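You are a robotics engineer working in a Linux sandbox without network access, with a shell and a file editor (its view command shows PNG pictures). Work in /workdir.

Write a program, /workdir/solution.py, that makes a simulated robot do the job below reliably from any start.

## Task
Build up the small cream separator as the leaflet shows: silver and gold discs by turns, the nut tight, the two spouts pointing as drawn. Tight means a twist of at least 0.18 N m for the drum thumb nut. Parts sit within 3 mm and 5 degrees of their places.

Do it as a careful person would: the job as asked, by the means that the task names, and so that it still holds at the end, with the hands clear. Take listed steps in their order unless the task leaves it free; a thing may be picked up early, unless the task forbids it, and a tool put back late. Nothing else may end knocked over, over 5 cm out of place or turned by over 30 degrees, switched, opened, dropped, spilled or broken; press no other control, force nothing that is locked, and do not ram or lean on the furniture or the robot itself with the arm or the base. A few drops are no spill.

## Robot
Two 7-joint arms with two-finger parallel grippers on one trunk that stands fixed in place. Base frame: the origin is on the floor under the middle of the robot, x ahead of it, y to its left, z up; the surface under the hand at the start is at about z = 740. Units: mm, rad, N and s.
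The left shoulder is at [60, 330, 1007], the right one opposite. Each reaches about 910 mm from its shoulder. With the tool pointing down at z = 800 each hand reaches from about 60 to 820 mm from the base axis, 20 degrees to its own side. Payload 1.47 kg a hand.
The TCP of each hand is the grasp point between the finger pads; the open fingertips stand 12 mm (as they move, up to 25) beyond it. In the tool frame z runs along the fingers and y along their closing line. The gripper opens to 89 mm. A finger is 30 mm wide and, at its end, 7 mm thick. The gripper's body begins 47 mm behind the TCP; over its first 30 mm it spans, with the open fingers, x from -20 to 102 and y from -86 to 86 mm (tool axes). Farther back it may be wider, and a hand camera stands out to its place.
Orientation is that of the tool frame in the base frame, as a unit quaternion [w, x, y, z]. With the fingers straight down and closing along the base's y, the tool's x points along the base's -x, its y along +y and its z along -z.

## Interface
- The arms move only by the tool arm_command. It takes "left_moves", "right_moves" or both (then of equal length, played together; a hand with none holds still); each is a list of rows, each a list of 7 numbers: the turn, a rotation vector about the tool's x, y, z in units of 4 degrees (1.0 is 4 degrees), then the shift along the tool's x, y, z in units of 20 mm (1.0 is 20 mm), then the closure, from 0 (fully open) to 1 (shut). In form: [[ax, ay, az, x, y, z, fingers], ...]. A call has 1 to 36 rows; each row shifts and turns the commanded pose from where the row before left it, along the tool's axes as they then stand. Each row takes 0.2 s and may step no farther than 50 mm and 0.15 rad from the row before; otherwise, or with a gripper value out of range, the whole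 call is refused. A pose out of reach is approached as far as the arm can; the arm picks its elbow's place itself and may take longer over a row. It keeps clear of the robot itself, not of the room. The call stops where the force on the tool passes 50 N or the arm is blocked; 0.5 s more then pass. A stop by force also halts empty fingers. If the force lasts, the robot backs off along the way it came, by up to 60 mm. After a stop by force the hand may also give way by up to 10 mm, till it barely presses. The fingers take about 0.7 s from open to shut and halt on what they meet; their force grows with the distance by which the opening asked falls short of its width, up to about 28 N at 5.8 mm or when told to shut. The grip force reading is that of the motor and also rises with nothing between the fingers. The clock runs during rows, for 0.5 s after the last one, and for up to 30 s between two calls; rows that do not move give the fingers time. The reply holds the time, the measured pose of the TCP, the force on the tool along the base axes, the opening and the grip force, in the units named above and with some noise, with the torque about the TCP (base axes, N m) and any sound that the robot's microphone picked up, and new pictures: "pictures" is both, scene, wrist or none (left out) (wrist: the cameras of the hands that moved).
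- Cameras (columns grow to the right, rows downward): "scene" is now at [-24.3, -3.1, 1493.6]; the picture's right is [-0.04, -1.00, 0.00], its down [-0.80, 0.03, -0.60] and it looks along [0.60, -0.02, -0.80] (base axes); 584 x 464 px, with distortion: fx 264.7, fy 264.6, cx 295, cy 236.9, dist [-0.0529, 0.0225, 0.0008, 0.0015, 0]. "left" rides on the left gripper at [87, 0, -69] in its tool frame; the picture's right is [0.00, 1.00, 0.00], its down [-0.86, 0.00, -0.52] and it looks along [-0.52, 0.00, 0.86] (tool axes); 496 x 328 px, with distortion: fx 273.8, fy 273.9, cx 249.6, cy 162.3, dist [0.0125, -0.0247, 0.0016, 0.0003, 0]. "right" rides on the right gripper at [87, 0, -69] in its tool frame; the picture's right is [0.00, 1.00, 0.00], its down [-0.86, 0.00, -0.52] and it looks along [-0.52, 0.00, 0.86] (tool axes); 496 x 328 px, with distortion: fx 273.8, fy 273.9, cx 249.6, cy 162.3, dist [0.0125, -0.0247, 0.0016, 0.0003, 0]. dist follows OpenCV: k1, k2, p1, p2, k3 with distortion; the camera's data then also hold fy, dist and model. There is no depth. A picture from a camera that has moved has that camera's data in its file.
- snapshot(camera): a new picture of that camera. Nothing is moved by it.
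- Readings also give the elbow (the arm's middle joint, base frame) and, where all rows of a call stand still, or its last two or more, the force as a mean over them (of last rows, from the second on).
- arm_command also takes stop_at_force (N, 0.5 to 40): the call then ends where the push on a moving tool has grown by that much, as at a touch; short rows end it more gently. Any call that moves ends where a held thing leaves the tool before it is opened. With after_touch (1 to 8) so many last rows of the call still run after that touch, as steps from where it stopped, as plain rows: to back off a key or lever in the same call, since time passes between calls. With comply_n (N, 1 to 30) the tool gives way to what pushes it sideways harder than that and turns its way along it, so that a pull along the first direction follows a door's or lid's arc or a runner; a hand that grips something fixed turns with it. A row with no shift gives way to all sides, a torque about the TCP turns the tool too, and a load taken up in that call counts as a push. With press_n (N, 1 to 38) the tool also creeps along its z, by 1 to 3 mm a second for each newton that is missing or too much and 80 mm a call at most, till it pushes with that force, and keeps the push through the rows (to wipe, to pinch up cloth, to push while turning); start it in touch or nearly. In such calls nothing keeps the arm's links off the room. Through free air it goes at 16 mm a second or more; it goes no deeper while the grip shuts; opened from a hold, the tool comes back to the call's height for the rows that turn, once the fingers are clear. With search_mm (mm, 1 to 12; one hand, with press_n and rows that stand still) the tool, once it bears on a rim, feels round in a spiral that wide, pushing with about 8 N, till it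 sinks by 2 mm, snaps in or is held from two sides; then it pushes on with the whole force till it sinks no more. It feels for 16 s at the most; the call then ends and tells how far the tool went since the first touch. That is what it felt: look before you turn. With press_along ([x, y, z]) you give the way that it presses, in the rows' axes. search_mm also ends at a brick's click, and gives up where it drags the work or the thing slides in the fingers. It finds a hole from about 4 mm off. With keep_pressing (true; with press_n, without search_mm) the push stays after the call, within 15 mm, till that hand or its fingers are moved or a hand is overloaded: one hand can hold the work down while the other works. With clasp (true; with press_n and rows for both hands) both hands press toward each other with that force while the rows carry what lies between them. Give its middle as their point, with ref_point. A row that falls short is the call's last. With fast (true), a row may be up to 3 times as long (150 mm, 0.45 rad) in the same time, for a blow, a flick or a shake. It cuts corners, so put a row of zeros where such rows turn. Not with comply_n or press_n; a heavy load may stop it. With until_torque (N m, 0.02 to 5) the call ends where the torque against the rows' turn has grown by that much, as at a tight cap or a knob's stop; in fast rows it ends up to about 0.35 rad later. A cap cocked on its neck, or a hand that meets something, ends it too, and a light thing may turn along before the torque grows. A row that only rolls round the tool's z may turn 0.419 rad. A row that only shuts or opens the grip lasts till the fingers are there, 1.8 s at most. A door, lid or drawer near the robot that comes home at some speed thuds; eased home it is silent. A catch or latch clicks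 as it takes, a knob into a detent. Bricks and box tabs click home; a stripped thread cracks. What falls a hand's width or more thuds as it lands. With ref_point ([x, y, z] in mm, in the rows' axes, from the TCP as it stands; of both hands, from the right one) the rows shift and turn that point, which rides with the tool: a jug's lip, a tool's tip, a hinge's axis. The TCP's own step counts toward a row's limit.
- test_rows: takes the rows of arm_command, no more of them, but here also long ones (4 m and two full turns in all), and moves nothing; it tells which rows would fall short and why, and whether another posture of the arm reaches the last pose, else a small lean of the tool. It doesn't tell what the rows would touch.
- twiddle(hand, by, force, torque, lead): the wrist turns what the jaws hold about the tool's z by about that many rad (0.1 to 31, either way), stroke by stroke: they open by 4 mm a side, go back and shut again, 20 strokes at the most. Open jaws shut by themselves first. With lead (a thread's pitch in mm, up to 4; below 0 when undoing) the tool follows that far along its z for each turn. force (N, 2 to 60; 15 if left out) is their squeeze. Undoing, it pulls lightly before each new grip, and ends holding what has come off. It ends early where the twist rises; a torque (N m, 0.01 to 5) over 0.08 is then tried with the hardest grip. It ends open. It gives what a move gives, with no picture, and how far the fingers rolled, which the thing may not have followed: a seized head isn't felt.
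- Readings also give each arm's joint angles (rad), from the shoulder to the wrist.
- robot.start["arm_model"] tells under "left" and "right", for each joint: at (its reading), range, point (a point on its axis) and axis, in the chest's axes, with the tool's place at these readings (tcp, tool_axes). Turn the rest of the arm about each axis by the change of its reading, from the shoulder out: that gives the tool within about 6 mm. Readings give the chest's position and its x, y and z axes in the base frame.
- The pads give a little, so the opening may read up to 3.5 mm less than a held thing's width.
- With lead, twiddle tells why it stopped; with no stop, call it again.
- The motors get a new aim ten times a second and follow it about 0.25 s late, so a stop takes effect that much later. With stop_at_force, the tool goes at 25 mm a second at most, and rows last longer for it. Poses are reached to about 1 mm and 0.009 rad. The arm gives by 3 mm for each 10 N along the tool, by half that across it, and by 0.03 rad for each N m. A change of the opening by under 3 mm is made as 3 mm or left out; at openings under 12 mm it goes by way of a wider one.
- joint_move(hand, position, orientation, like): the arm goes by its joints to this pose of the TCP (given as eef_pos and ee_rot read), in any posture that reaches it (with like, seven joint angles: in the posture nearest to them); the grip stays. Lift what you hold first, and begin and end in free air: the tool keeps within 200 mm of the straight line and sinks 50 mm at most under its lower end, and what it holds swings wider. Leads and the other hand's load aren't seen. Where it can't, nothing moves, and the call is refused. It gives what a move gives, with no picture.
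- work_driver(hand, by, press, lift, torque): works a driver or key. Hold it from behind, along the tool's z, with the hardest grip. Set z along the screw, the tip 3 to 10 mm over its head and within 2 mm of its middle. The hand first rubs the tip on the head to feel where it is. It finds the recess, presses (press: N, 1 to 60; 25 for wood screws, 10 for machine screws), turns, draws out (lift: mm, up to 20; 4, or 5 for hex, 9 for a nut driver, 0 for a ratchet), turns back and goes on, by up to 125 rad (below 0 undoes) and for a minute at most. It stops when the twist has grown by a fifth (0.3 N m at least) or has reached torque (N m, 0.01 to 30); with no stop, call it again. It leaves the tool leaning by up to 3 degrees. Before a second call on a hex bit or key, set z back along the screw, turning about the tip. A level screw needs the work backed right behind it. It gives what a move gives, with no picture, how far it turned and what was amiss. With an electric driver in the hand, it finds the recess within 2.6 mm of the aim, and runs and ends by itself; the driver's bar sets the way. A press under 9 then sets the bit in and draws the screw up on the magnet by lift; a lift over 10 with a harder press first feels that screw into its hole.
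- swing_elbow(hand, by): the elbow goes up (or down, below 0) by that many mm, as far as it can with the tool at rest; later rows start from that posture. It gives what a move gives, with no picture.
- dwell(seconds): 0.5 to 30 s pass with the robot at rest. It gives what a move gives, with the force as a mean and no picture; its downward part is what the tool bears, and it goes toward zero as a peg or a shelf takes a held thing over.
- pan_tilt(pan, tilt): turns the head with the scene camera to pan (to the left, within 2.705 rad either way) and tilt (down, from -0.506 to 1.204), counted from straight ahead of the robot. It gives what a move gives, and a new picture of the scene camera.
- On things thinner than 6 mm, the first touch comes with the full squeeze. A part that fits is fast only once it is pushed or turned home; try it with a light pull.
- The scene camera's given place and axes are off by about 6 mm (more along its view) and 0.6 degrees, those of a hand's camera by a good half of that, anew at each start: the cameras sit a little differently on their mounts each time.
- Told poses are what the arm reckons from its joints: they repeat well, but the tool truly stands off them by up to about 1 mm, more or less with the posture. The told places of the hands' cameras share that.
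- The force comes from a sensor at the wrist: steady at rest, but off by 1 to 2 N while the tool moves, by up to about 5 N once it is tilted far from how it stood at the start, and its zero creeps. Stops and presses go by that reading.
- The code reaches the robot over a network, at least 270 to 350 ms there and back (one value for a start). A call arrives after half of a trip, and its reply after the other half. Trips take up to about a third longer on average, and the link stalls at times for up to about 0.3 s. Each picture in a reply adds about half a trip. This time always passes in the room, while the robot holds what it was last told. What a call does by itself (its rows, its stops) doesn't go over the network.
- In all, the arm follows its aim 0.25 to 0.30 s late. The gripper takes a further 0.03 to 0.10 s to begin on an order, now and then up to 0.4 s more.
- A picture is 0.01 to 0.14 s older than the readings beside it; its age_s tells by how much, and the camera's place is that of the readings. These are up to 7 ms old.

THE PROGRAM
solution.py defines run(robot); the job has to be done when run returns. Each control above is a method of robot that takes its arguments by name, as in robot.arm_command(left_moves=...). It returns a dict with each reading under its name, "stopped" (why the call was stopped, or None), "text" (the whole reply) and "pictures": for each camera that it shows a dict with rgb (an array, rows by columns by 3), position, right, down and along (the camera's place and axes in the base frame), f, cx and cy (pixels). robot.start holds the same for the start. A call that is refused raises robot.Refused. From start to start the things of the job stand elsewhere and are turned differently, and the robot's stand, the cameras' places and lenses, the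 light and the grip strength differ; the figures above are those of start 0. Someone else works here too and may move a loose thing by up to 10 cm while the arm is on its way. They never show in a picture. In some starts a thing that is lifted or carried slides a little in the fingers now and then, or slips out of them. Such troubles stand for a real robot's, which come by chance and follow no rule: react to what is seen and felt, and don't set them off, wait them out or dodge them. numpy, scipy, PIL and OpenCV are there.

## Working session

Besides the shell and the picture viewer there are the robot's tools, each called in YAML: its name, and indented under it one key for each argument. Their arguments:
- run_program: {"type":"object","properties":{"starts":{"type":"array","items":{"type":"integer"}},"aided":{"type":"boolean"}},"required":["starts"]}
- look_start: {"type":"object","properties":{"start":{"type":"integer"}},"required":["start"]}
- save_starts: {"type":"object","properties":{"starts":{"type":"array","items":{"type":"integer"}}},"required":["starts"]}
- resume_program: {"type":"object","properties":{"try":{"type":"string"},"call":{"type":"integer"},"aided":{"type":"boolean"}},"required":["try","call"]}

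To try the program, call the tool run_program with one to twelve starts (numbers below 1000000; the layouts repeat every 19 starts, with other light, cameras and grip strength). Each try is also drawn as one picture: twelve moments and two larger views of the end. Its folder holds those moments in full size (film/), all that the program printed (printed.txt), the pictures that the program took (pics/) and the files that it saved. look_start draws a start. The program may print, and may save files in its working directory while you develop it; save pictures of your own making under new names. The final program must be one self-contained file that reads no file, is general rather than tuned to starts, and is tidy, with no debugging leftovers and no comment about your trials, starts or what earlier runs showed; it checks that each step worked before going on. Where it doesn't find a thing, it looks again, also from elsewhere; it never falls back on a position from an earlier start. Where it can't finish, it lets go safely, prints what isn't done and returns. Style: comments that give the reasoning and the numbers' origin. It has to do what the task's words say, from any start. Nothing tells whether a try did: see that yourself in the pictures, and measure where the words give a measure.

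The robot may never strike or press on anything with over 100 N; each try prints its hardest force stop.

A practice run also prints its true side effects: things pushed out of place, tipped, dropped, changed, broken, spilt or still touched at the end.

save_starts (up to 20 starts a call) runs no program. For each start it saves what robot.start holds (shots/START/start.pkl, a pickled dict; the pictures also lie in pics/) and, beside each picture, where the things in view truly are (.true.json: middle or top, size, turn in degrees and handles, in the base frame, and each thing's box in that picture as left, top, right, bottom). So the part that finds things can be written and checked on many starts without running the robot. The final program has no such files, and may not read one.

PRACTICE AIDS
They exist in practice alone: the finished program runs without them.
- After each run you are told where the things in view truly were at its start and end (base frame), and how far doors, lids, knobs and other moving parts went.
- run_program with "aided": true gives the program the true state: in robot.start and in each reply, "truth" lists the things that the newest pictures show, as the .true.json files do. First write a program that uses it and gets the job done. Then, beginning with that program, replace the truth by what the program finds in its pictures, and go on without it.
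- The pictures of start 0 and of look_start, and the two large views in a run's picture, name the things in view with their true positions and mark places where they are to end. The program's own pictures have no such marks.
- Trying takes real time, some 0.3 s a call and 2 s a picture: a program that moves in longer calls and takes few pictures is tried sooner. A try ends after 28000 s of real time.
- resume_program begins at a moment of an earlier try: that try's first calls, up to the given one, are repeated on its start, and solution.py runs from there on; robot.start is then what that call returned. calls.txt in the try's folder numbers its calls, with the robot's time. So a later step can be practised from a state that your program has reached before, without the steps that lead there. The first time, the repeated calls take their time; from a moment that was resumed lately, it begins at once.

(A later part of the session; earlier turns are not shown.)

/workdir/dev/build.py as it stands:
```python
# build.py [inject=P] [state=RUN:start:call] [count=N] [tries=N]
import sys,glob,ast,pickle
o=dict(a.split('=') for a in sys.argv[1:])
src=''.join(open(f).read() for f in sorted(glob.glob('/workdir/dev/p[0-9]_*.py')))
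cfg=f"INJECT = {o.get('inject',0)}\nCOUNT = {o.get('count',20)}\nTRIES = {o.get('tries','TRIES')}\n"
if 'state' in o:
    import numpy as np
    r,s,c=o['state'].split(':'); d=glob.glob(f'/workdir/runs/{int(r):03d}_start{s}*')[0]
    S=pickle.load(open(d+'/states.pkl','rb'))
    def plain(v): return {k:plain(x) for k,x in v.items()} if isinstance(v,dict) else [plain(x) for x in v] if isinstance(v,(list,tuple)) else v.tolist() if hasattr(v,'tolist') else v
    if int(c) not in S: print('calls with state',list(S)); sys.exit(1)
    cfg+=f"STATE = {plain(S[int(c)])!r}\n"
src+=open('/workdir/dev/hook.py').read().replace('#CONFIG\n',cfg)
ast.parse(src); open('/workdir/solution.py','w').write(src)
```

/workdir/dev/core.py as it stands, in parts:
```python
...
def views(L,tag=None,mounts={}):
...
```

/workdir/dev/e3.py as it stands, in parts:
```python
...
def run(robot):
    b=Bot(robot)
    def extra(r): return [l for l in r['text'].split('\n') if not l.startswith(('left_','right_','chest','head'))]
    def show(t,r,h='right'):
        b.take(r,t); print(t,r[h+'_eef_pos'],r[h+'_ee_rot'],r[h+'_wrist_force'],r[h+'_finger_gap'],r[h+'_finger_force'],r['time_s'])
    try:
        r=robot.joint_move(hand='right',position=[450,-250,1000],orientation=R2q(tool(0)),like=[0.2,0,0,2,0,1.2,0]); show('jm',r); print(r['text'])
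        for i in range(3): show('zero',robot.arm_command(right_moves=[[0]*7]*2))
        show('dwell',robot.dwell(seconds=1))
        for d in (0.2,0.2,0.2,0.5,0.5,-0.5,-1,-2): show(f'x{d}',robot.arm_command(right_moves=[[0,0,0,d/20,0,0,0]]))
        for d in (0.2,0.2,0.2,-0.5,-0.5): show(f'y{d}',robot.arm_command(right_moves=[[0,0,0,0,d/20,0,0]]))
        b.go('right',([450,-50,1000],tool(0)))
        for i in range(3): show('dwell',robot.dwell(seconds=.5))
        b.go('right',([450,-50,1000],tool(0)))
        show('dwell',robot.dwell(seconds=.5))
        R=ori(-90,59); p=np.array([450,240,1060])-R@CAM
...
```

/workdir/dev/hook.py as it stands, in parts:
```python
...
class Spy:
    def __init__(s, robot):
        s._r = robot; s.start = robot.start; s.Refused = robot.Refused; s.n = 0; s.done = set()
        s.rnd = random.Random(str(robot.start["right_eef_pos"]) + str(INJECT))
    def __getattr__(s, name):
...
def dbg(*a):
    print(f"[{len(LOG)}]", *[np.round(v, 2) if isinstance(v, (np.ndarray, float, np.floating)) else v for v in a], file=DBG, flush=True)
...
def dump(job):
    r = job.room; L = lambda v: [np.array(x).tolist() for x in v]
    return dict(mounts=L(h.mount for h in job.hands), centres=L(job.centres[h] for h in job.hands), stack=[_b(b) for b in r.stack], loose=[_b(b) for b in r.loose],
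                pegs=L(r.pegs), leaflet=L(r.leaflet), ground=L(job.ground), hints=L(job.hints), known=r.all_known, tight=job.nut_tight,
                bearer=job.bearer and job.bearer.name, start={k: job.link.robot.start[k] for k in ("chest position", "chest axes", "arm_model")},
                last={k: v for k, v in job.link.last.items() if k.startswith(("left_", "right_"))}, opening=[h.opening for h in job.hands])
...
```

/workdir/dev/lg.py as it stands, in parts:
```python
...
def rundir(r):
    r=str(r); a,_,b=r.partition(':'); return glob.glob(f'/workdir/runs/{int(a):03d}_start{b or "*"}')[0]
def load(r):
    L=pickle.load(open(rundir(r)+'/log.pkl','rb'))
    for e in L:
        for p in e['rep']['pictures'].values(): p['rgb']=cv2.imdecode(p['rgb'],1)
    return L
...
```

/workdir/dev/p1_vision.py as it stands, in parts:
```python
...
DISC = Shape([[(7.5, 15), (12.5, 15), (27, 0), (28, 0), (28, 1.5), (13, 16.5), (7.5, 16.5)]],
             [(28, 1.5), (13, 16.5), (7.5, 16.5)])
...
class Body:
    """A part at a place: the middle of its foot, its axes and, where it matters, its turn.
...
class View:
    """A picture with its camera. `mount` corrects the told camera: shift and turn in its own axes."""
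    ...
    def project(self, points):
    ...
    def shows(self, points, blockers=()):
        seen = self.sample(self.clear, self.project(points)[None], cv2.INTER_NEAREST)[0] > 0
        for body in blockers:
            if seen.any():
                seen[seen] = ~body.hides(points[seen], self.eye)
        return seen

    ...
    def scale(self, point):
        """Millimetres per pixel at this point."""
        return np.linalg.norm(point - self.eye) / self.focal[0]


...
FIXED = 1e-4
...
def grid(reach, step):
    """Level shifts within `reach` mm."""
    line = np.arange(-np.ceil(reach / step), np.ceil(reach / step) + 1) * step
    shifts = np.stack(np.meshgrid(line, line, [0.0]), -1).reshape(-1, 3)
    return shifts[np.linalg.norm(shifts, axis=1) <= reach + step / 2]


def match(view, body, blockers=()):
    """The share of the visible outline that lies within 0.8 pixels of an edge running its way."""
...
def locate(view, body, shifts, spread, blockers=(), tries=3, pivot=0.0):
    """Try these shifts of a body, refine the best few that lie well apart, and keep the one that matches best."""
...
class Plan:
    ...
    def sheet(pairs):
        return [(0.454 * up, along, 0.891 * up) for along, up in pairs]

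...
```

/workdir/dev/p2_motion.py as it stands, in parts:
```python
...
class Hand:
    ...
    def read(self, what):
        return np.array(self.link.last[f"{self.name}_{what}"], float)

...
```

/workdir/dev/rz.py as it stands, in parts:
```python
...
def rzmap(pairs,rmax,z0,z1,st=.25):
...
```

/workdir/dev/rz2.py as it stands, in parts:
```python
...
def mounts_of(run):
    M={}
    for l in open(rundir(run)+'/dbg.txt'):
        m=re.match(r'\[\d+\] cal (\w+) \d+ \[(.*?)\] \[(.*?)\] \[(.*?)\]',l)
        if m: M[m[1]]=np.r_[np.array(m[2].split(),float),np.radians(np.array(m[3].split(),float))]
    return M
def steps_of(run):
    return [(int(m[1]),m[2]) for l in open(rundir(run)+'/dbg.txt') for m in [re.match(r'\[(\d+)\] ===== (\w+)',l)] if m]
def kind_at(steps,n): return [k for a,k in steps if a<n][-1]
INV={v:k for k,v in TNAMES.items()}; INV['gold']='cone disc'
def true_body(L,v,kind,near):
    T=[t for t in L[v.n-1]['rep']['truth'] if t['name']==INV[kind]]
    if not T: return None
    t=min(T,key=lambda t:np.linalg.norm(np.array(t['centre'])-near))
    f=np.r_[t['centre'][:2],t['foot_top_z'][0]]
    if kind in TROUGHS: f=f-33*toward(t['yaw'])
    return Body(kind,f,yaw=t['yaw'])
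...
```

run_program:
  starts: [0,2,4,8,15,17]
  aided: true

```text
start 0: the program ran to its end; ended at 918 s after 247 calls; force stops 0; side effects: sep hood on the floor; picture: runs/013_start0/film.png
truly, at the start (base frame, mm): drum base middle [410.0, 112.0, 779.0], turned 74.0 degrees; cone disc middle [485.0, 314.0, 771.0], turned -110.0 degrees; cone disc middle [431.0, 426.0, 771.0], turned -110.0 degrees; cone disc middle [372.0, 261.0, 771.0], turned -110.0 degrees; cone disc middle [455.0, 231.0, 771.0], turned -110.0 degrees; cone disc middle [402.0, 343.0, 771.0], turned -110.0 degrees; top disc middle [514.0, 396.0, 775.0], turned -110.0 degrees; drum hood middle [409.0, -40.0, 770.0], turned -78.0 degrees; milk spout middle [408.0, -219.0, 759.0], turned -87.0 degrees; cream spout middle [589.0, -114.0, 760.0], turned 176.0 degrees; float chamber middle [492.0, -398.0, 762.0], turned -10.0 degrees; float middle [641.0, -352.0, 752.0], turned 78.0 degrees; milk tank middle [798.0, 233.0, 794.0], turned 46.0 degrees; drum thumb nut middle [525.0, 149.0, 746.0], turned -61.0 degrees; peg board middle [443.0, 328.0, 760.0], turned -110.0 degrees; separator stand crank middle [652.0, 0.0, 781.0], turned to 0.0 degrees (shut 0.0, open 360.0)
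truly, at the end (base frame, mm): drum base middle [549.0, 0.0, 874.0], turned 91.0 degrees; cone disc middle [528.0, 187.0, 748.0], turned 12.0 degrees; cone disc middle [549.0, -1.0, 864.0], turned -160.0 degrees; cone disc middle [440.0, 197.0, 760.0], turned 48.0 degrees; cone disc middle [549.0, 0.0, 854.0], turned -132.0 degrees; cone disc middle [549.0, 0.0, 859.0], turned -141.0 degrees; top disc middle [549.0, 0.0, 873.0], turned 164.0 degrees; milk spout middle [408.0, -219.0, 759.0], turned -87.0 degrees; cream spout middle [589.0, -114.0, 760.0], turned 176.0 degrees; float chamber middle [492.0, -398.0, 762.0], turned -10.0 degrees; float middle [641.0, -352.0, 752.0], turned 78.0 degrees; milk tank middle [798.0, 233.0, 794.0], turned 46.0 degrees; drum thumb nut middle [525.0, 149.0, 746.0], turned -62.0 degrees; peg board middle [443.0, 328.0, 760.0], turned -110.0 degrees
truly, parts that move: separator stand crank turns from 0 (shut) to 360 (open) degrees: 0 at the start, 0 to 0 on the way, 0 at the end
gave up silver
gave up silver
gave up hood
calls 247 cpu 126.0

start 2: the program ran to its end; ended at 1061 s after 284 calls; force stops 0; side effects: none; picture: runs/013_start2/film.png
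truly, at the start (base frame, mm): drum base middle [429.0, -51.0, 779.0], turned -92.0 degrees; cone disc middle [526.0, 154.0, 771.0], turned -90.0 degrees; cone disc middle [438.0, 241.0, 771.0], turned -90.0 degrees; cone disc middle [438.0, 65.0, 771.0], turned -90.0 degrees; cone disc middle [526.0, 66.0, 771.0], turned -90.0 degrees; cone disc middle [438.0, 153.0, 771.0], turned -90.0 degrees; top disc middle [526.0, 242.0, 775.0], turned -90.0 degrees; drum hood middle [724.0, -17.0, 770.0], turned 121.0 degrees; milk spout middle [447.0, -206.0, 759.0], turned 80.0 degrees; cream spout middle [711.0, -259.0, 759.0], turned -93.0 degrees; float chamber middle [489.0, -602.0, 762.0], turned 23.0 degrees; float middle [671.0, -399.0, 752.0], turned -160.0 degrees; milk tank middle [806.0, 225.0, 794.0], turned -150.0 degrees; drum thumb nut middle [641.0, 65.0, 746.0], turned 158.0 degrees; separator stand crank middle [702.0, -150.0, 781.0], turned to 0.0 degrees (shut 0.0, open 360.0); peg board middle [482.0, 153.0, 760.0], turned -90.0 degrees
truly, at the end (base frame, mm): drum base middle [600.0, -150.0, 874.0], turned -90.0 degrees; cone disc middle [616.0, -183.0, 858.0], turned 62.0 degrees; cone disc middle [469.0, 37.0, 760.0], turned -83.0 degrees; cone disc middle [600.0, -151.0, 854.0], turned -113.0 degrees; cone disc middle [488.0, -40.0, 748.0], turned 5.0 degrees; top disc middle [559.0, 40.0, 769.0], turned 149.0 degrees; drum hood middle [591.0, -133.0, 893.0], turned 120.0 degrees; milk spout middle [448.0, -206.0, 759.0], turned 82.0 degrees; cream spout middle [711.0, -259.0, 759.0], turned -93.0 degrees; float chamber middle [489.0, -602.0, 762.0], turned 23.0 degrees; float middle [671.0, -399.0, 752.0], turned -160.0 degrees; milk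 tank middle [806.0, 225.0, 794.0], turned -150.0 degrees; drum thumb nut middle [641.0, 65.0, 746.0], turned 158.0 degrees
truly, parts that move: separator stand crank turns from 0 (shut) to 360 (open) degrees: 0 at the start, 0 to 0 on the way, 0 at the end
gave up silver
gave up silver
gave up silver
gave up top
gave up hood
calls 284 cpu 158.1

start 4: the program ran to its end; ended at 855 s after 229 calls; force stops 0; side effects: none; picture: runs/013_start4/film.png
truly, at the start (base frame, mm): drum base middle [722.0, 67.0, 779.0], turned 114.0 degrees; cone disc middle [477.0, 66.0, 771.0], turned -89.0 degrees; cone disc middle [388.0, 153.0, 771.0], turned -89.0 degrees; cone disc middle [390.0, -23.0, 771.0], turned -89.0 degrees; cone disc middle [478.0, -22.0, 771.0], turned -89.0 degrees; cone disc middle [389.0, 65.0, 771.0], turned -89.0 degrees; top disc middle [476.0, 154.0, 775.0], turned -89.0 degrees; drum hood middle [447.0, -172.0, 770.0], turned 50.0 degrees; milk spout middle [404.0, -370.0, 759.0], turned -89.0 degrees; cream spout middle [632.0, -340.0, 759.0], turned 18.0 degrees; float chamber middle [427.0, -589.0, 762.0], turned 78.0 degrees; float middle [653.0, -488.0, 752.0], turned -1.0 degrees; milk tank middle [689.0, 247.0, 794.0], turned -167.0 degrees; drum thumb nut middle [767.0, -48.0, 746.0], turned -103.0 degrees; peg board middle [433.0, 66.0, 760.0], turned -89.0 degrees
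truly, at the end (base frame, mm): drum base middle [551.0, -150.0, 874.0], turned 90.0 degrees; cone disc middle [540.0, 192.0, 748.0], turned -172.0 degrees; cone disc middle [456.0, 24.0, 760.0], turned -98.0 degrees; cone disc middle [551.0, -151.0, 854.0], turned -117.0 degrees; cone disc middle [551.0, -150.0, 859.0], turned -122.0 degrees; cone disc middle [551.0, -150.0, 864.0], turned -122.0 degrees; top disc middle [551.0, -150.0, 873.0], turned -121.0 degrees; drum hood middle [379.0, -230.0, 769.0], turned 172.0 degrees; milk spout middle [404.0, -371.0, 759.0], turned -89.0 degrees; cream spout middle [632.0, -340.0, 759.0], turned 18.0 degrees; float chamber middle [427.0, -589.0, 762.0], turned 78.0 degrees; float middle [653.0, -488.0, 752.0], turned -1.0 degrees; milk tank middle [689.0, 247.0, 794.0], turned -167.0 degrees; drum thumb nut middle [767.0, -48.0, 746.0], turned -103.0 degrees
truly, parts that move: separator stand crank turns from 0 (shut) to 360 (open) degrees: 0 at the start, 0 to 0 on the way, 0 at the end
gave up gold
gave up silver
gave up hood
calls 229 cpu 134.8

start 8: the program ran to its end; ended at 1551 s after 393 calls; force stops 0; side effects: none; picture: runs/013_start8/film.png
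truly, at the start (base frame, mm): drum base middle [734.0, -29.0, 779.0], turned 73.0 degrees; cone disc middle [505.0, 100.0, 771.0], turned -92.0 degrees; cone disc middle [420.0, 191.0, 771.0], turned -92.0 degrees; cone disc middle [414.0, 15.0, 771.0], turned -92.0 degrees; cone disc middle [502.0, 12.0, 771.0], turned -92.0 degrees; cone disc middle [417.0, 103.0, 771.0], turned -92.0 degrees; top disc middle [508.0, 188.0, 775.0], turned -92.0 degrees; drum hood middle [486.0, -93.0, 770.0], turned 38.0 degrees; milk spout middle [517.0, -273.0, 759.0], turned -67.0 degrees; cream spout middle [709.0, -299.0, 759.0], turned -114.0 degrees; float chamber middle [532.0, -549.0, 762.0], turned -162.0 degrees; float middle [723.0, -524.0, 752.0], turned 165.0 degrees; milk tank middle [715.0, 322.0, 794.0], turned -180.0 degrees; drum thumb nut middle [607.0, 30.0, 746.0], turned 74.0 degrees; peg board middle [461.0, 101.0, 760.0], turned -92.0 degrees
truly, at the end (base frame, mm): drum base middle [599.0, -100.0, 874.0], turned 89.0 degrees; cone disc middle [575.0, 4.0, 748.0], turned -67.0 degrees; top disc middle [566.0, 154.0, 760.0], turned -97.0 degrees; drum hood middle [600.0, -99.0, 873.0], turned 24.0 degrees; milk spout middle [576.0, -77.0, 863.0], turned 135.0 degrees; cream spout middle [619.0, -127.0, 893.0], turned -55.0 degrees; float chamber middle [532.0, -549.0, 762.0], turned -162.0 degrees; float middle [723.0, -524.0, 752.0], turned 165.0 degrees; milk tank middle [715.0, 322.0, 794.0], turned -180.0 degrees; drum thumb nut middle [599.0, -100.0, 910.0], turned 176.0 degrees
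truly, parts that move: separator stand crank turns from 0 (shut) to 360 (open) degrees: 0 at the start, 0 to 0 on the way, 0 at the end
gave up silver
gave up gold
gave up top
gave up cream
calls 393 cpu 190.8

start 15: the program ran to its end; ended at 1113 s after 283 calls; force stops 0; side effects: none; picture: runs/013_start15/film.png
truly, at the start (base frame, mm): drum base middle [387.0, 71.0, 779.0], turned -6.0 degrees; cone disc middle [477.0, 270.0, 771.0], turned -94.0 degrees; cone disc middle [395.0, 364.0, 771.0], turned -94.0 degrees; cone disc middle [384.0, 188.0, 771.0], turned -94.0 degrees; cone disc middle [472.0, 183.0, 771.0], turned -94.0 degrees; cone disc middle [390.0, 276.0, 771.0], turned -94.0 degrees; top disc middle [483.0, 358.0, 775.0], turned -94.0 degrees; drum hood middle [420.0, -40.0, 770.0], turned -16.0 degrees; milk spout middle [448.0, -212.0, 759.0], turned -85.0 degrees; cream spout middle [634.0, -213.0, 759.0], turned -75.0 degrees; float chamber middle [500.0, -412.0, 762.0], turned 44.0 degrees; float middle [696.0, -393.0, 752.0], turned -65.0 degrees; milk tank middle [653.0, 187.0, 794.0], turned -32.0 degrees; drum thumb nut middle [470.0, 71.0, 746.0], turned 55.0 degrees; separator stand crank middle [652.0, 0.0, 781.0], turned to 0.0 degrees (shut 0.0, open 360.0); peg board middle [433.0, 273.0, 760.0], turned -94.0 degrees
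truly, at the end (base frame, mm): drum base middle [550.0, 0.0, 874.0], turned 2.0 degrees; cone disc middle [451.0, 150.0, 760.0], turned 171.0 degrees; cone disc middle [491.0, 117.0, 748.0], turned -111.0 degrees; top disc middle [586.0, 110.0, 754.0], turned -30.0 degrees; drum hood middle [551.0, -1.0, 873.0], turned -40.0 degrees; milk spout middle [417.0, -111.0, 785.0], turned -136.0 degrees; cream spout middle [634.0, -213.0, 759.0], turned -75.0 degrees; float chamber middle [500.0, -412.0, 762.0], turned 44.0 degrees; float middle [696.0, -393.0, 752.0], turned -65.0 degrees; milk tank middle [653.0, 187.0, 794.0], turned -32.0 degrees; drum thumb nut middle [518.0, 24.0, 844.0], turned 57.0 degrees; peg board middle [433.0, 273.0, 760.0], turned -94.0 degrees
truly, parts that move: separator stand crank turns from 0 (shut) to 360 (open) degrees: 0 at the start, 0 to 0 on the way, 0 at the end
gave up gold
gave up top
gave up nut
gave up milk
calls 283 cpu 252.3

start 17: the program ran to its end; ended at 792 s after 243 calls; force stops 0; side effects: none; picture: runs/013_start17/film.png
truly, at the start (base frame, mm): drum base middle [453.0, -41.0, 779.0], turned -79.0 degrees; cone disc middle [514.0, 292.0, 771.0], turned -79.0 degrees; cone disc middle [411.0, 362.0, 771.0], turned -79.0 degrees; cone disc middle [444.0, 189.0, 771.0], turned -79.0 degrees; cone disc middle [531.0, 206.0, 771.0], turned -79.0 degrees; cone disc middle [427.0, 275.0, 771.0], turned -79.0 degrees; top disc middle [497.0, 379.0, 775.0], turned -79.0 degrees; drum hood middle [348.0, -90.0, 770.0], turned 147.0 degrees; milk spout middle [418.0, -333.0, 759.0], turned -97.0 degrees; cream spout middle [583.0, -279.0, 759.0], turned -72.0 degrees; float chamber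 middle [572.0, -570.0, 762.0], turned -16.0 degrees; float middle [716.0, -198.0, 752.0], turned 105.0 degrees; milk tank middle [712.0, 253.0, 794.0], turned -156.0 degrees; drum thumb nut middle [542.0, 54.0, 746.0], turned 15.0 degrees; peg board middle [471.0, 284.0, 760.0], turned -79.0 degrees; separator stand crank middle [652.0, -50.0, 781.0], turned to 0.0 degrees (shut 0.0, open 360.0)
truly, at the end (base frame, mm): drum base middle [550.0, -50.0, 874.0], turned -89.0 degrees; cone disc middle [482.0, 167.0, 760.0], turned -134.0 degrees; cone disc middle [533.0, 125.0, 748.0], turned -98.0 degrees; cone disc middle [542.0, 53.0, 750.0], turned -109.0 degrees; drum hood middle [550.0, -50.0, 873.0], turned 137.0 degrees; milk spout middle [444.0, -200.0, 759.0], turned -128.0 degrees; cream spout middle [583.0, -279.0, 759.0], turned -72.0 degrees; float chamber middle [572.0, -570.0, 762.0], turned -16.0 degrees; float middle [716.0, -198.0, 752.0], turned 105.0 degrees; milk tank middle [712.0, 253.0, 794.0], turned -156.0 degrees; peg board middle [471.0, 284.0, 760.0], turned -79.0 degrees
truly, parts that move: separator stand crank turns from 0 (shut) to 360 (open) degrees: 0 at the start, 0 to 0 on the way, 0 at the end
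gave up gold
gave up silver
gave up nut
gave up milk
calls 243 cpu 109.6
```

```bash
cd /workdir/dev; cat > drops.py <<'E'
from rz2 import *
np.set_printoptions(precision=0,suppress=True)
for run in sys.argv[1:]:
    L=load(run); T=open(rundir(run)+'/dbg.txt').read().split('\n'); c=np.array(STAND[int(run.split(':')[1])%19]); S=steps_of(run)
    ev=[(int(re.match(r'\[(\d+)',l)[1]),l) for l in T if 'INJECT' in l or ('TEXT' in l and 'left the tool' in l)]
    for i,(n,l) in enumerate(ev):
        if 'INJECT' in l: n+=1
        k=kind_at(S,n); e=L[n-1]; h='right' if 'right_moves' in e['args'] else 'left'; p=np.array(e['rep'][h+'_eef_pos'])
        before=[t for x in L[:n-1] for t in x['rep'].get('truth',[])]
        got=None
        for x in L[n:n+45]:
            for t in x['rep'].get('truth',[]):
                if t['name']==INV[k] and got is None and not any(np.linalg.norm(np.array(b['centre'])-t['centre'])<6 and b['name']==t['name'] for b in before) and not(np.linalg.norm(np.array(t['centre'][:2])-c)<4 and t['name']=='cone disc'): got=t
        end=ev[i+1][0] if i+1<len(ev) else 1e9
        tr=[re.sub(r'the |\[\d+\] TROUBLE ','',x)[:28] for x in T if ('TROUBLE' in x or 'GAVE' in x) and n<int(re.match(r'\[(\d+)',x)[1])<=end]
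        print(run,n,k,'rows',len(e['args'][h+'_moves']),'h',round(p[2]-740),'d_stand',round(np.linalg.norm(p[:2]-c)),'->',got and (np.array(got['centre']),'moved',round(np.linalg.norm(np.array(got['centre'][:2])-p[:2])),'z0',got['foot_top_z'][0]-740,'tilt',got['tilt']),tr)
E
python3 drops.py 13:0 13:2 13:4 13:8 13:15 13:17 11:2 11:9 12:8 12:12 | sed 's/array//' | cut -c1-230
```

```text
13:0 47 silver rows 4 h 136 d_stand 233 -> (([528., 187., 748.]), 'moved', 49, 'z0', 0.0, 'tilt', 180) ['silver disc is not where it ', 'silver disc is not where it ', '[66] GAVE UP silver', 'no hand can take gold disc']
13:0 75 gold rows 12 h 210 d_stand 1 -> (([401., 343., 801.]), 'moved', 374, 'z0', 52.0, 'tilt', 1) ['no hand can take silver disc']
13:0 93 silver rows 16 h 212 d_stand 1 -> (([431., 427., 801.]), 'moved', 443, 'z0', 52.0, 'tilt', 0) ['no hand can take gold disc']
13:0 124 silver rows 5 h 132 d_stand 201 -> (([440., 197., 760.]), 'moved', 31, 'z0', 8.0, 'tilt', 174) ['silver disc is not where it ', 'silver disc is not where it ', '[143] GAVE UP silver', 'no hand can take top disc']
13:0 152 top rows 6 h 189 d_stand 256 -> (([560., 258., 754.]), 'moved', 33, 'z0', 0.0, 'tilt', 0) []
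13:0 178 hood rows 6 h 222 d_stand 57 -> (([200., -56.,  75.]), 'moved', 298, 'z0', -721.0, 'tilt', 121) ['drum hood was not found', 'drum hood was not found', '[247] GAVE UP hood']
13:2 47 silver rows 3 h 130 d_stand 209 -> (([466.,  32., 760.]), 'moved', 17, 'z0', 12.0, 'tilt', 0) ['silver disc is not where it ', 'silver disc is not between f']
13:2 66 silver rows 2 h 39 d_stand 224 -> (([526.,  65., 801.]), 'moved', 63, 'z0', 52.0, 'tilt', 1) ['[71] GAVE UP silver', 'no hand can take gold disc']
13:2 94 silver rows 13 h 209 d_stand 2 -> (([439., -50., 748.]), 'moved', 188, 'z0', 0.0, 'tilt', 180) ['silver disc is not between f']
13:2 107 silver rows 2 h 40 d_stand 225 -> (([437., 241., 800.]), 'moved', 209, 'z0', 51.0, 'tilt', 1) ['silver disc is not where it ', '[120] GAVE UP silver', 'no hand can take gold disc']
13:2 143 silver rows 6 h 163 d_stand 188 -> (([432., -51., 748.]), 'moved', 103, 'z0', 0.0, 'tilt', 180) []
13:2 165 silver rows 3 h 183 d_stand 1 -> (([ 616., -177.,  859.]), 'moved', 32, 'z0', 82.0, 'tilt', 122) ['silver disc slipped out of f', 'silver disc is not between f']
13:2 180 silver rows 2 h 38 d_stand 225 -> None ['[185] GAVE UP silver', 'no hand can take top disc']
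13:2 195 top rows 12 h 250 d_stand 62 -> (([559.,  40., 769.]), 'moved', 133, 'z0', -10.0, 'tilt', 124) ['top disc was not found', '[235] GAVE UP top', 'no hand can take drum hood']
13:2 244 hood rows 11 h 236 d_stand 4 -> (([ 591., -133.,  893.]), 'moved', 20, 'z0', 107.0, 'tilt', 38) ['drum hood was not found', '[284] GAVE UP hood']
13:4 60 gold rows 2 h 134 d_stand 147 -> (([478.,  66., 800.]), 'moved', 87, 'z0', 51.0, 'tilt', 1) []
13:4 88 silver rows 10 h 240 d_stand 2 -> (([540., 192., 748.]), 'moved', 342, 'z0', 0.0, 'tilt', 180) []
13:4 124 gold rows 6 h 163 d_stand 188 -> (([456.,  24., 760.]), 'moved', 10, 'z0', 12.0, 'tilt', 0) ['no hand can take gold disc', 'gold disc is not where it wa', '[143] GAVE UP gold', 'no hand can take silver disc', 'silver disc
13:4 171 top rows 15 h 236 d_stand 2 -> (([ 551., -150.,  873.]), 'moved', 3, 'z0', 120.0, 'tilt', 0) ['no hand can take drum hood']
13:4 189 hood rows 15 h 238 d_stand 48 -> (([ 384., -232.,  769.]), 'moved', 139, 'z0', -27.0, 'tilt', 123) ['drum hood was not found', '[229] GAVE UP hood']
13:8 34 base rows 10 h 206 d_stand 4 -> (([ 600., -100.,  874.]), 'moved', 4, 'z0', 95.0, 'tilt', 0) ['no hand can take silver disc']
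13:8 53 silver rows 10 h 206 d_stand 1 -> None ['no hand can take silver disc', '[93] GAVE UP silver']
13:8 101 gold rows 10 h 210 d_stand 3 -> (([416., 104., 801.]), 'moved', 274, 'z0', 52.0, 'tilt', 2) ['no hand can take silver disc']
13:8 120 silver rows 2 h 116 d_stand 244 -> (([503., 100., 801.]), 'moved', 68, 'z0', 51.0, 'tilt', 2) []
13:8 146 gold rows 8 h 190 d_stand 124 -> (([575.,   4., 748.]), 'moved', 40, 'z0', 0.0, 'tilt', 0) ['no hand can take gold disc', 'no hand can take gold disc', '[167] GAVE UP gold', 'no hand can take silver disc']
13:8 190 top rows 4 h 168 d_stand 211 -> (([566., 154., 760.]), 'moved', 61, 'z0', -1.0, 'tilt', 15) ['top disc is not where it was', 'top disc was not found', '[233] GAVE UP top', 'no hand can take drum hood']
13:8 242 hood rows 6 h 221 d_stand 103 -> (([ 599., -101.,  964.]), 'moved', 102, 'z0', 194.0, 'tilt', 0) []
13:8 270 nut rows 2 h 125 d_stand 132 -> (([ 599., -100.,  941.]), 'moved', 132, 'z0', 194.0, 'tilt', 0) []
13:8 316 milk rows 6 h 144 d_stand 129 -> (([ 484., -262.,  759.]), 'moved', 78, 'z0', 0.0, 'tilt', 0) []
13:8 344 cream rows 12 h 246 d_stand 53 -> (([ 576., -117.,  895.]), 'moved', 76, 'z0', 126.0, 'tilt', 6) ['cream spout does not sit rig', 'cream spout does not sit rig', '[393] GAVE UP cream']
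13:15 32 base rows 3 h 170 d_stand 134 -> (([379.,  33., 779.]), 'moved', 52, 'z0', 0.0, 'tilt', 0) []
13:15 65 silver rows 7 h 182 d_stand 84 -> (([493., 111., 748.]), 'moved', 48, 'z0', 0.0, 'tilt', 180) ['no hand can take gold disc']
13:15 83 gold rows 2 h 115 d_stand 175 -> (([477., 271., 801.]), 'moved', 110, 'z0', 52.0, 'tilt', 1) []
13:15 108 silver rows 12 h 211 d_stand 1 -> (([395., 364., 801.]), 'moved', 396, 'z0', 52.0, 'tilt', 1) ['no hand can take gold disc']
13:15 126 gold rows 13 h 230 d_stand 31 -> (([451., 150., 760.]), 'moved', 149, 'z0', 12.0, 'tilt', 180) ['no hand can take gold disc', '[142] GAVE UP gold', 'no hand can take silver disc']
13:15 151 silver rows 14 h 212 d_stand 1 -> None ['no hand can take top disc']
13:15 169 top rows 10 h 232 d_stand 91 -> (([586., 110., 754.]), 'moved', 58, 'z0', 0.0, 'tilt', 0) ['top disc is not where it was', '[185] GAVE UP top', 'no hand can take drum hood']
13:15 207 nut rows 14 h 234 d_stand 23 -> (([518.,  24., 844.]), 'moved', 18, 'z0', 84.0, 'tilt', 90) ['no hand can take thumb nut', 'no hand can take thumb nut', '[230] GAVE UP nut', 'no hand can take milk spout']
13:15 239 milk rows 11 h 222 d_stand 85 -> (([ 417., -111.,  785.]), 'moved', 98, 'z0', -43.0, 'tilt', 90) ['milk spout was not found', '[283] GAVE UP milk']
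13:17 48 silver rows 8 h 206 d_stand 58 -> (([487., 168., 760.]), 'moved', 169, 'z0', 12.0, 'tilt', 0) ['no hand can take gold disc']
13:17 66 gold rows 4 h 144 d_stand 172 -> (([531., 122., 748.]), 'moved', 5, 'z0', 0.0, 'tilt', 0) []
13:17 91 silver rows 9 h 199 d_stand 95 -> (([542.,  53., 750.]), 'moved', 30, 'z0', 1.0, 'tilt', 0) ['silver disc is not between f', 'left hand stopped short (sto']
13:17 130 gold rows 5 h 50 d_stand 173 -> None ['no hand can take gold disc', 'no hand can take gold disc', '[147] GAVE UP gold', 'no hand can take silver disc', 'silver disc is not between f', 'no hand can take silver disc', '[16
13:17 238 milk rows 7 h 223 d_stand 160 -> (([ 444., -200.,  759.]), 'moved', 46, 'z0', 0.0, 'tilt', 0) ['[243] GAVE UP milk']
11:9 140 hood rows 11 h 74 d_stand 139 -> (([ 649., -100.,  964.]), 'moved', 138, 'z0', 194.0, 'tilt', 0) ['right hand stopped short (ou', 'float is not where it was', 'float is not where it was', 'float is not where it was', 'flo
12:8 86 gold rows 15 h 215 d_stand 61 -> (([619.,  -9., 748.]), 'moved', 65, 'z0', 0.0, 'tilt', 180) ['fingers met something over g', 'fingers met something over g', 'gold disc is not where it wa', 'gold disc is not where it wa', 
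12:12 144 nut rows 5 h 59 d_stand 231 -> (([587., 133., 776.]), 'moved', 5, 'z0', 30.0, 'tilt', 0) ['cream spout does not sit rig', 'no hand can take cream spout', 'cream spout was not found', 'cream spout was not found', 'cream s
```

```bash
cd /workdir/dev; grep -h -B2 -A5 "\] touch" ../runs/013_start*/dbg.txt | cut -c1-130 | grep -v "^--" | head -48; python3 - <<'E'
from rz2 import *
for run in ['11:2','11:9','12:8','12:12','13:17','10:2','10:9','9:2','9:9']:
    L=load(run)
    for i,e in enumerate(L):
        if 'left the tool' in (e['rep']['stopped'] or ''):
            h='right' if 'right_moves' in e['args'] else 'left'
            j=max(k for k in range(i) if L[k]['tag']=='shut')
            print(run,e['n'],e['tag'],e['rep']['stopped'][:18],'since shut',round(e['rep']['time_s']-L[j]['rep']['time_s'],1),'shift',np.round(np.array(e['rep'][h+'_eef_pos'])-L[j]['rep'][h+'_eef_pos']))
E
```

```text
[125]   neighbour nut 0.7 0.22
[125]   neighbour silver 0.51 0.95
[128] touch -1.58 -1.58 [-0.3  0.1  0.6]
[128] down 0.97 0.82
[129] gap 54.5 19.9 [-1.2 -0.5  4.5]
[129] shut [0.3  0.46 0.  ] 0.98 0.1
[130]   TEXT arm_command ['stopped in row 4 (left hand): the held thing left the tool; the commanded pose is now the measured one'
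[130] TROUBLE the left hand stopped short (stopped in row 4 (left hand): the held thing left the tool; the commanded pose is now t
[149] ===== silver right [434.72 -48.79 762.06  46.89   0.     0.  ] [ 599.64 -150.2   892.64   18.43    0.      0.  ] -56.13
[151] look silver [1.5  3.59 0.03] 0.59 0.84
[154] touch -0.56 -0.56 [-0.1  0.4  0.8]
[154] down 0.43 0.86
[155] gap 55.5 19.3 [ 0.8 -0.3  3. ]
[155] shut [ 1.89  4.01 -0.  ] 0.45 -0.22
[156] held [1.64 0.2  2.44] tip 0.81 0.54 0.32 0.5 55.5
[157] held [-3.9   0.01  3.06] tip 0.24 0.43 0.4 0.5 55.5
11:9 140 hover stopped in row 1 ( since shut 4.6 shift [-0.  0. 39.]
12:8 86 hover stopped in row 11  since shut 5.4 shift [ 146. -239.  175.]
12:12 144 lift stopped in row 5 ( since shut 1.9 shift [-0. -1. 30.]
13:17 130 lift stopped in row 4 ( since shut 1.5 shift [-1. -0. 28.]Traceback (most recent call last):
  File "<stdin>", line 8, in <module>
KeyError: 'time_s'
```

```bash
cd /workdir/dev; cat > fall.py <<'E'
from rz2 import *
CASES=[('13:0','silver',(528,187,748)),('13:0','silver',(440,197,760)),('13:2','silver',(439,-50,748)),('13:2','silver',(466,32,760)),('13:2','silver',(616,-177,859)),('13:2','top',(559,40,769)),
('13:2','hood',(591,-133,893)),('13:4','hood',(384,-232,769)),('13:4','gold',(456,24,760)),('13:8','gold',(575,4,748)),('13:8','top',(566,154,760)),('13:15','gold',(451,150,760)),('13:15','top',(586,110,754)),('13:15','milk',(417,-111,785)),('12:8','gold',(619,-9,748)),('13:17','silver',(542,53,750))]
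def get():
    out=[]; C={}
    for run,k,c in CASES:
        if run not in C: L=load(run); C={run:(L,views(L,None,mounts_of(run)))}
        L,V=C[run]; c=np.array(c,float); S=[]
        for v in V:
            T=[t for t in L[v.n-1]['rep'].get('truth',[]) if t['name']==INV[k] and np.linalg.norm(t['centre']-c)<5]
            if T and v.cam!='scene' and v.shows(c+np.array([[0,0,0],[30,0,0],[-30,0,0],[0,30,0],[0,-30,0]])).all(): S.append(v); t=T[0]
        out.append((run,k,np.array(t['centre']),t['tilt'],S[:14]))
    return out
if __name__=='__main__':
    D=get(); ims=[]
    pickle.dump([(r,k,c,t,[(v.picture,v.tool,v.gap,mounts_of(r)[v.cam],v.n) for v in S]) for r,k,c,t,S in D],open('/workdir/tmp/fall.pkl','wb'))
    for run,k,c,t,S in D:
        v=min(S,key=lambda v:np.linalg.norm(v.eye-c)); h=int(60/v.scale(c))
        ims.append(cv2.resize(cv2.getRectSubPix(v.rgb.astype(np.uint8),(2*h,2*h),tuple(map(float,v.project(c[None])[0]))),(230,230),interpolation=cv2.INTER_CUBIC))
    sheet(ims,'/workdir/tmp/a.png',6,[f'{k} {t} n{len(S)}' for r,k,c,t,S in D])
E
python3 fall.py
```

```text
Traceback (most recent call last):
  File "/workdir/dev/fall.py", line 18, in <module>
    v=min(S,key=lambda v:np.linalg.norm(v.eye-c)); h=int(60/v.scale(c))
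ValueError: min() iterable argument is empty
```

View /workdir/tmp/a.png

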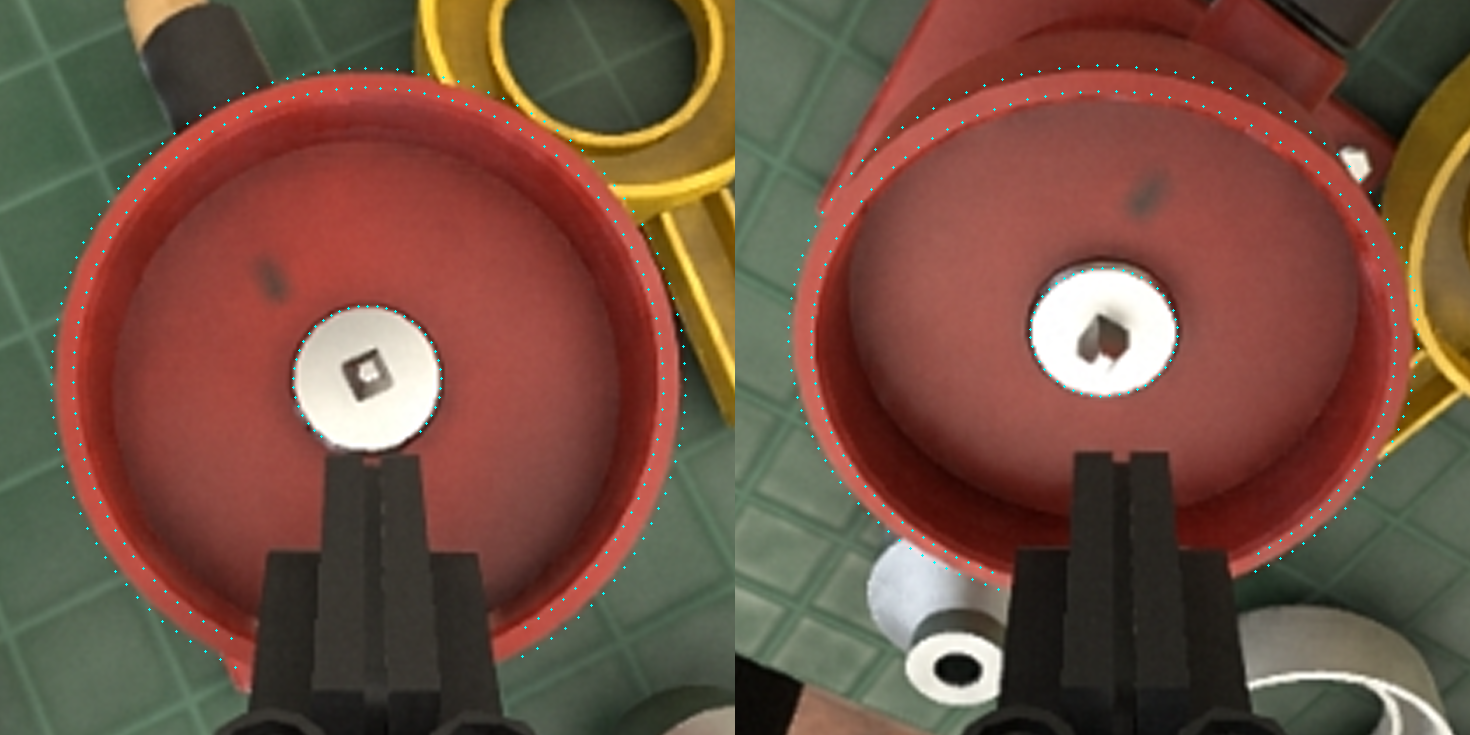

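```bash
cd /workdir/dev; sed -i 's/        out.append((run,k,np.array(t/        if S: out.append((run,k,np.array(t/; s/-c)<5\]/-c)<9]/' fall.py; python3 fall.py
```

```text
(no output)
```

View /workdir/tmp/a.png

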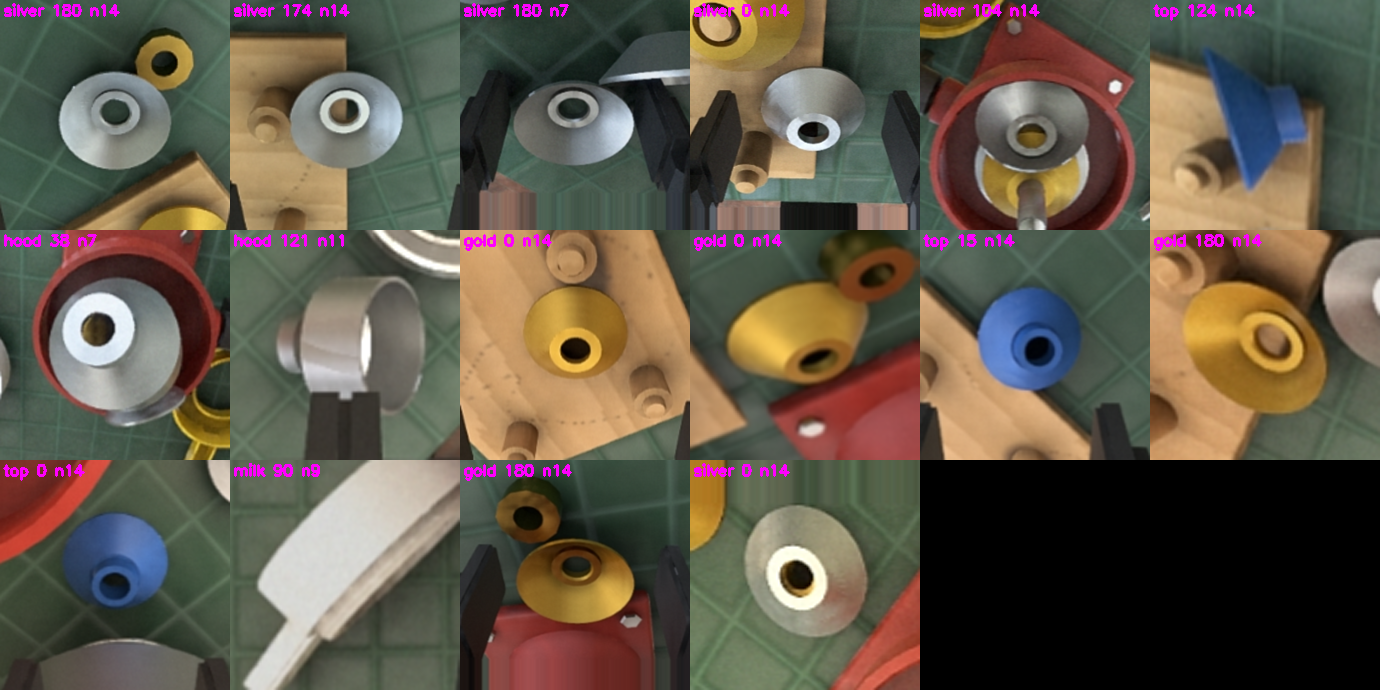

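```bash
cd /workdir/dev; cat rz.py | sed -n 1,26p; cat > u1.py <<'E'
from rz2 import *
def cases():
    out=[]
    for r,k,c,t,S in pickle.load(open('/workdir/tmp/fall.pkl','rb')):
        V=[]
        for p,tool,gap,m,n in S: v=View(p,m,tool,gap); v.n=n; V.append(v)
        out.append((r,k,c,t,V))
    return out
if __name__=='__main__':
  DISC.circles=np.array([(28,0.)]); DISC.solid[:]=0; P=[]
  for r,k,c,t,V in cases():
    if t==180:
        for v in V:
            if np.linalg.norm(v.eye-c)<400:
                b=locate(v,Body(k,c+[0,0,8.3],np.diag([1.,-1,-1])),grid(3,1),(2,2,.01,FIXED,FIXED,.3))
                if b.merit>.6: P.append((v,b))
  print(len(P),np.mean([b.swell for v,b in P])); sheet([rzmap(P,31,-3,22)],'/workdir/tmp/a.png',1)
E
python3 u1.py
```

```text
from core import *
import sys
def rzmap(pairs,rmax,z0,z1,st=.25):
    R=np.arange(2,rmax,st); Z=np.arange(z0,z1,.5); A=np.arange(0,360,10.); acc=np.zeros((len(Z),len(R)))
    for v,b in pairs:
        P=b.world(R[None,:,None,None]*toward(A)+Z[:,None,None,None]*UP); T=toward(A+90)@b.axes.T
        n=v.normals(P,T); px=v.project(P).reshape(len(Z),-1,2); n=n.reshape(len(Z),-1,2)
        d=np.linalg.norm(v.sample(v.rgb,px+.5*n,cv2.INTER_CUBIC)-v.sample(v.rgb,px-.5*n,cv2.INTER_CUBIC),axis=2)*v.sample(v.clear,px,0)
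        acc+=(d/(d+15)).reshape(len(Z),len(R),-1).mean(2)
    acc/=len(pairs)
    pk=(acc==ndimage.maximum_filter(acc,(9,5)))&(acc>.6*acc.max())
    print(sorted([(float(R[j]),float(Z[i]),round(float(acc[i,j]),2)) for i,j in zip(*np.nonzero(pk))],key=lambda t:-t[2])[:10])
    return cv2.applyColorMap(cv2.resize((acc[::-1]/acc.max()*255).astype(np.uint8),None,fx=2,fy=4),cv2.COLORMAP_TURBO)[...,::-1]
if __name__=='__main__':
    M=pickle.load(open('mounts.pkl','rb')); D={}
    for s in SURV:
        L=load(f'7:{s}'); B=true_bodies(s); mm={h:M[s,h] for h in('left','right')}
        for v in views(L,'survey',mm)+views(L,'cal',mm):
            for b in B:
                if b.kind not in('cream','milk','chamber','tank','stand'): continue
                if visible_outline(v,b,[o for o in B if o is not b and np.linalg.norm(o.foot-b.foot)<200])[3]<.5: continue
                D.setdefault(b.kind,[]).append((v,fit(v,b,[2,2,.5,1e-4,1e-4])))
    ims=[]
    for k,p in D.items():
        print(k,len(p)); h=SHAPES[k].height; ims.append(rzmap(p[:90],SHAPES[k].radius+5,-3 if h<60 else h-45,h+8))
    sheet(ims,'/workdir/tmp/a.png',3,list(D))
42 0.034501255735919945
[(8.0, 13.0, 0.82), (28.0, 0.0, 0.78), (13.0, 11.5, 0.76)]
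```

```bash
cd /workdir; ls; ls dev runs | head -150; wc -l dev/p*.py dev/hook.py; cat dev/build.sh
```

```text
dev
pics
runs
shots
solution.py
start0
tmp
dev:
build.py
build.sh
c1.py
c2.py
c3.py
c4.py
cal1.py
cal2.py
col1.py
core.py
det1.py
det2.py
det3.py
drops.py
dry.py
e1.py
e2.py
e3.py
e4.py
f1.py
fall.py
fin.py
fit.py
g1.py
g2.pkl
g2.py
g3.py
gd.py
geo.py
hook.py
inh.py
kin.py
leaf.py
leaf2.py
leaf3.py
lg.py
lib0.py
marks.py
mounts.pkl
old_p4.txt
p0_head.py
p1_vision.py
p2_motion.py
p3_room.py
p4_look.py
p5_job.py
plate.py
prof.py
r1.py
r2.py
r3.py
rz.py
rz2.py
sheet.py
t1.py
tr.py
tro.py
tro2.py
u1.py
why.py

runs:
002_start14
003_start0
004_start0
005_start0
006_start14
007_start1
007_start10
007_start11
007_start13
007_start16
007_start18
007_start3
007_start4
007_start5
007_start6
007_start7
007_start9
008_start0
009_start1
009_start2
009_start3
009_start6
009_start7
009_start9
010_start1
010_start2
010_start3
010_start6
010_start7
010_start9
011_start1
011_start11
011_start2
011_start4
011_start6
011_start9
012_start0
012_start10
012_start11
012_start12
012_start13
012_start14
012_start3
012_start5
012_start7
012_start8
013_start0
013_start15
013_start17
013_start2
013_start4
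013_start8
   55 dev/p0_head.py
  576 dev/p1_vision.py
  196 dev/p2_motion.py
  199 dev/p3_room.py
  194 dev/p4_look.py
  372 dev/p5_job.py
   14 dev/plate.py
    6 dev/prof.py
   88 dev/hook.py
 1700 total
#!/bin/sh
cd /workdir/dev; python3 build.py "$@"
```

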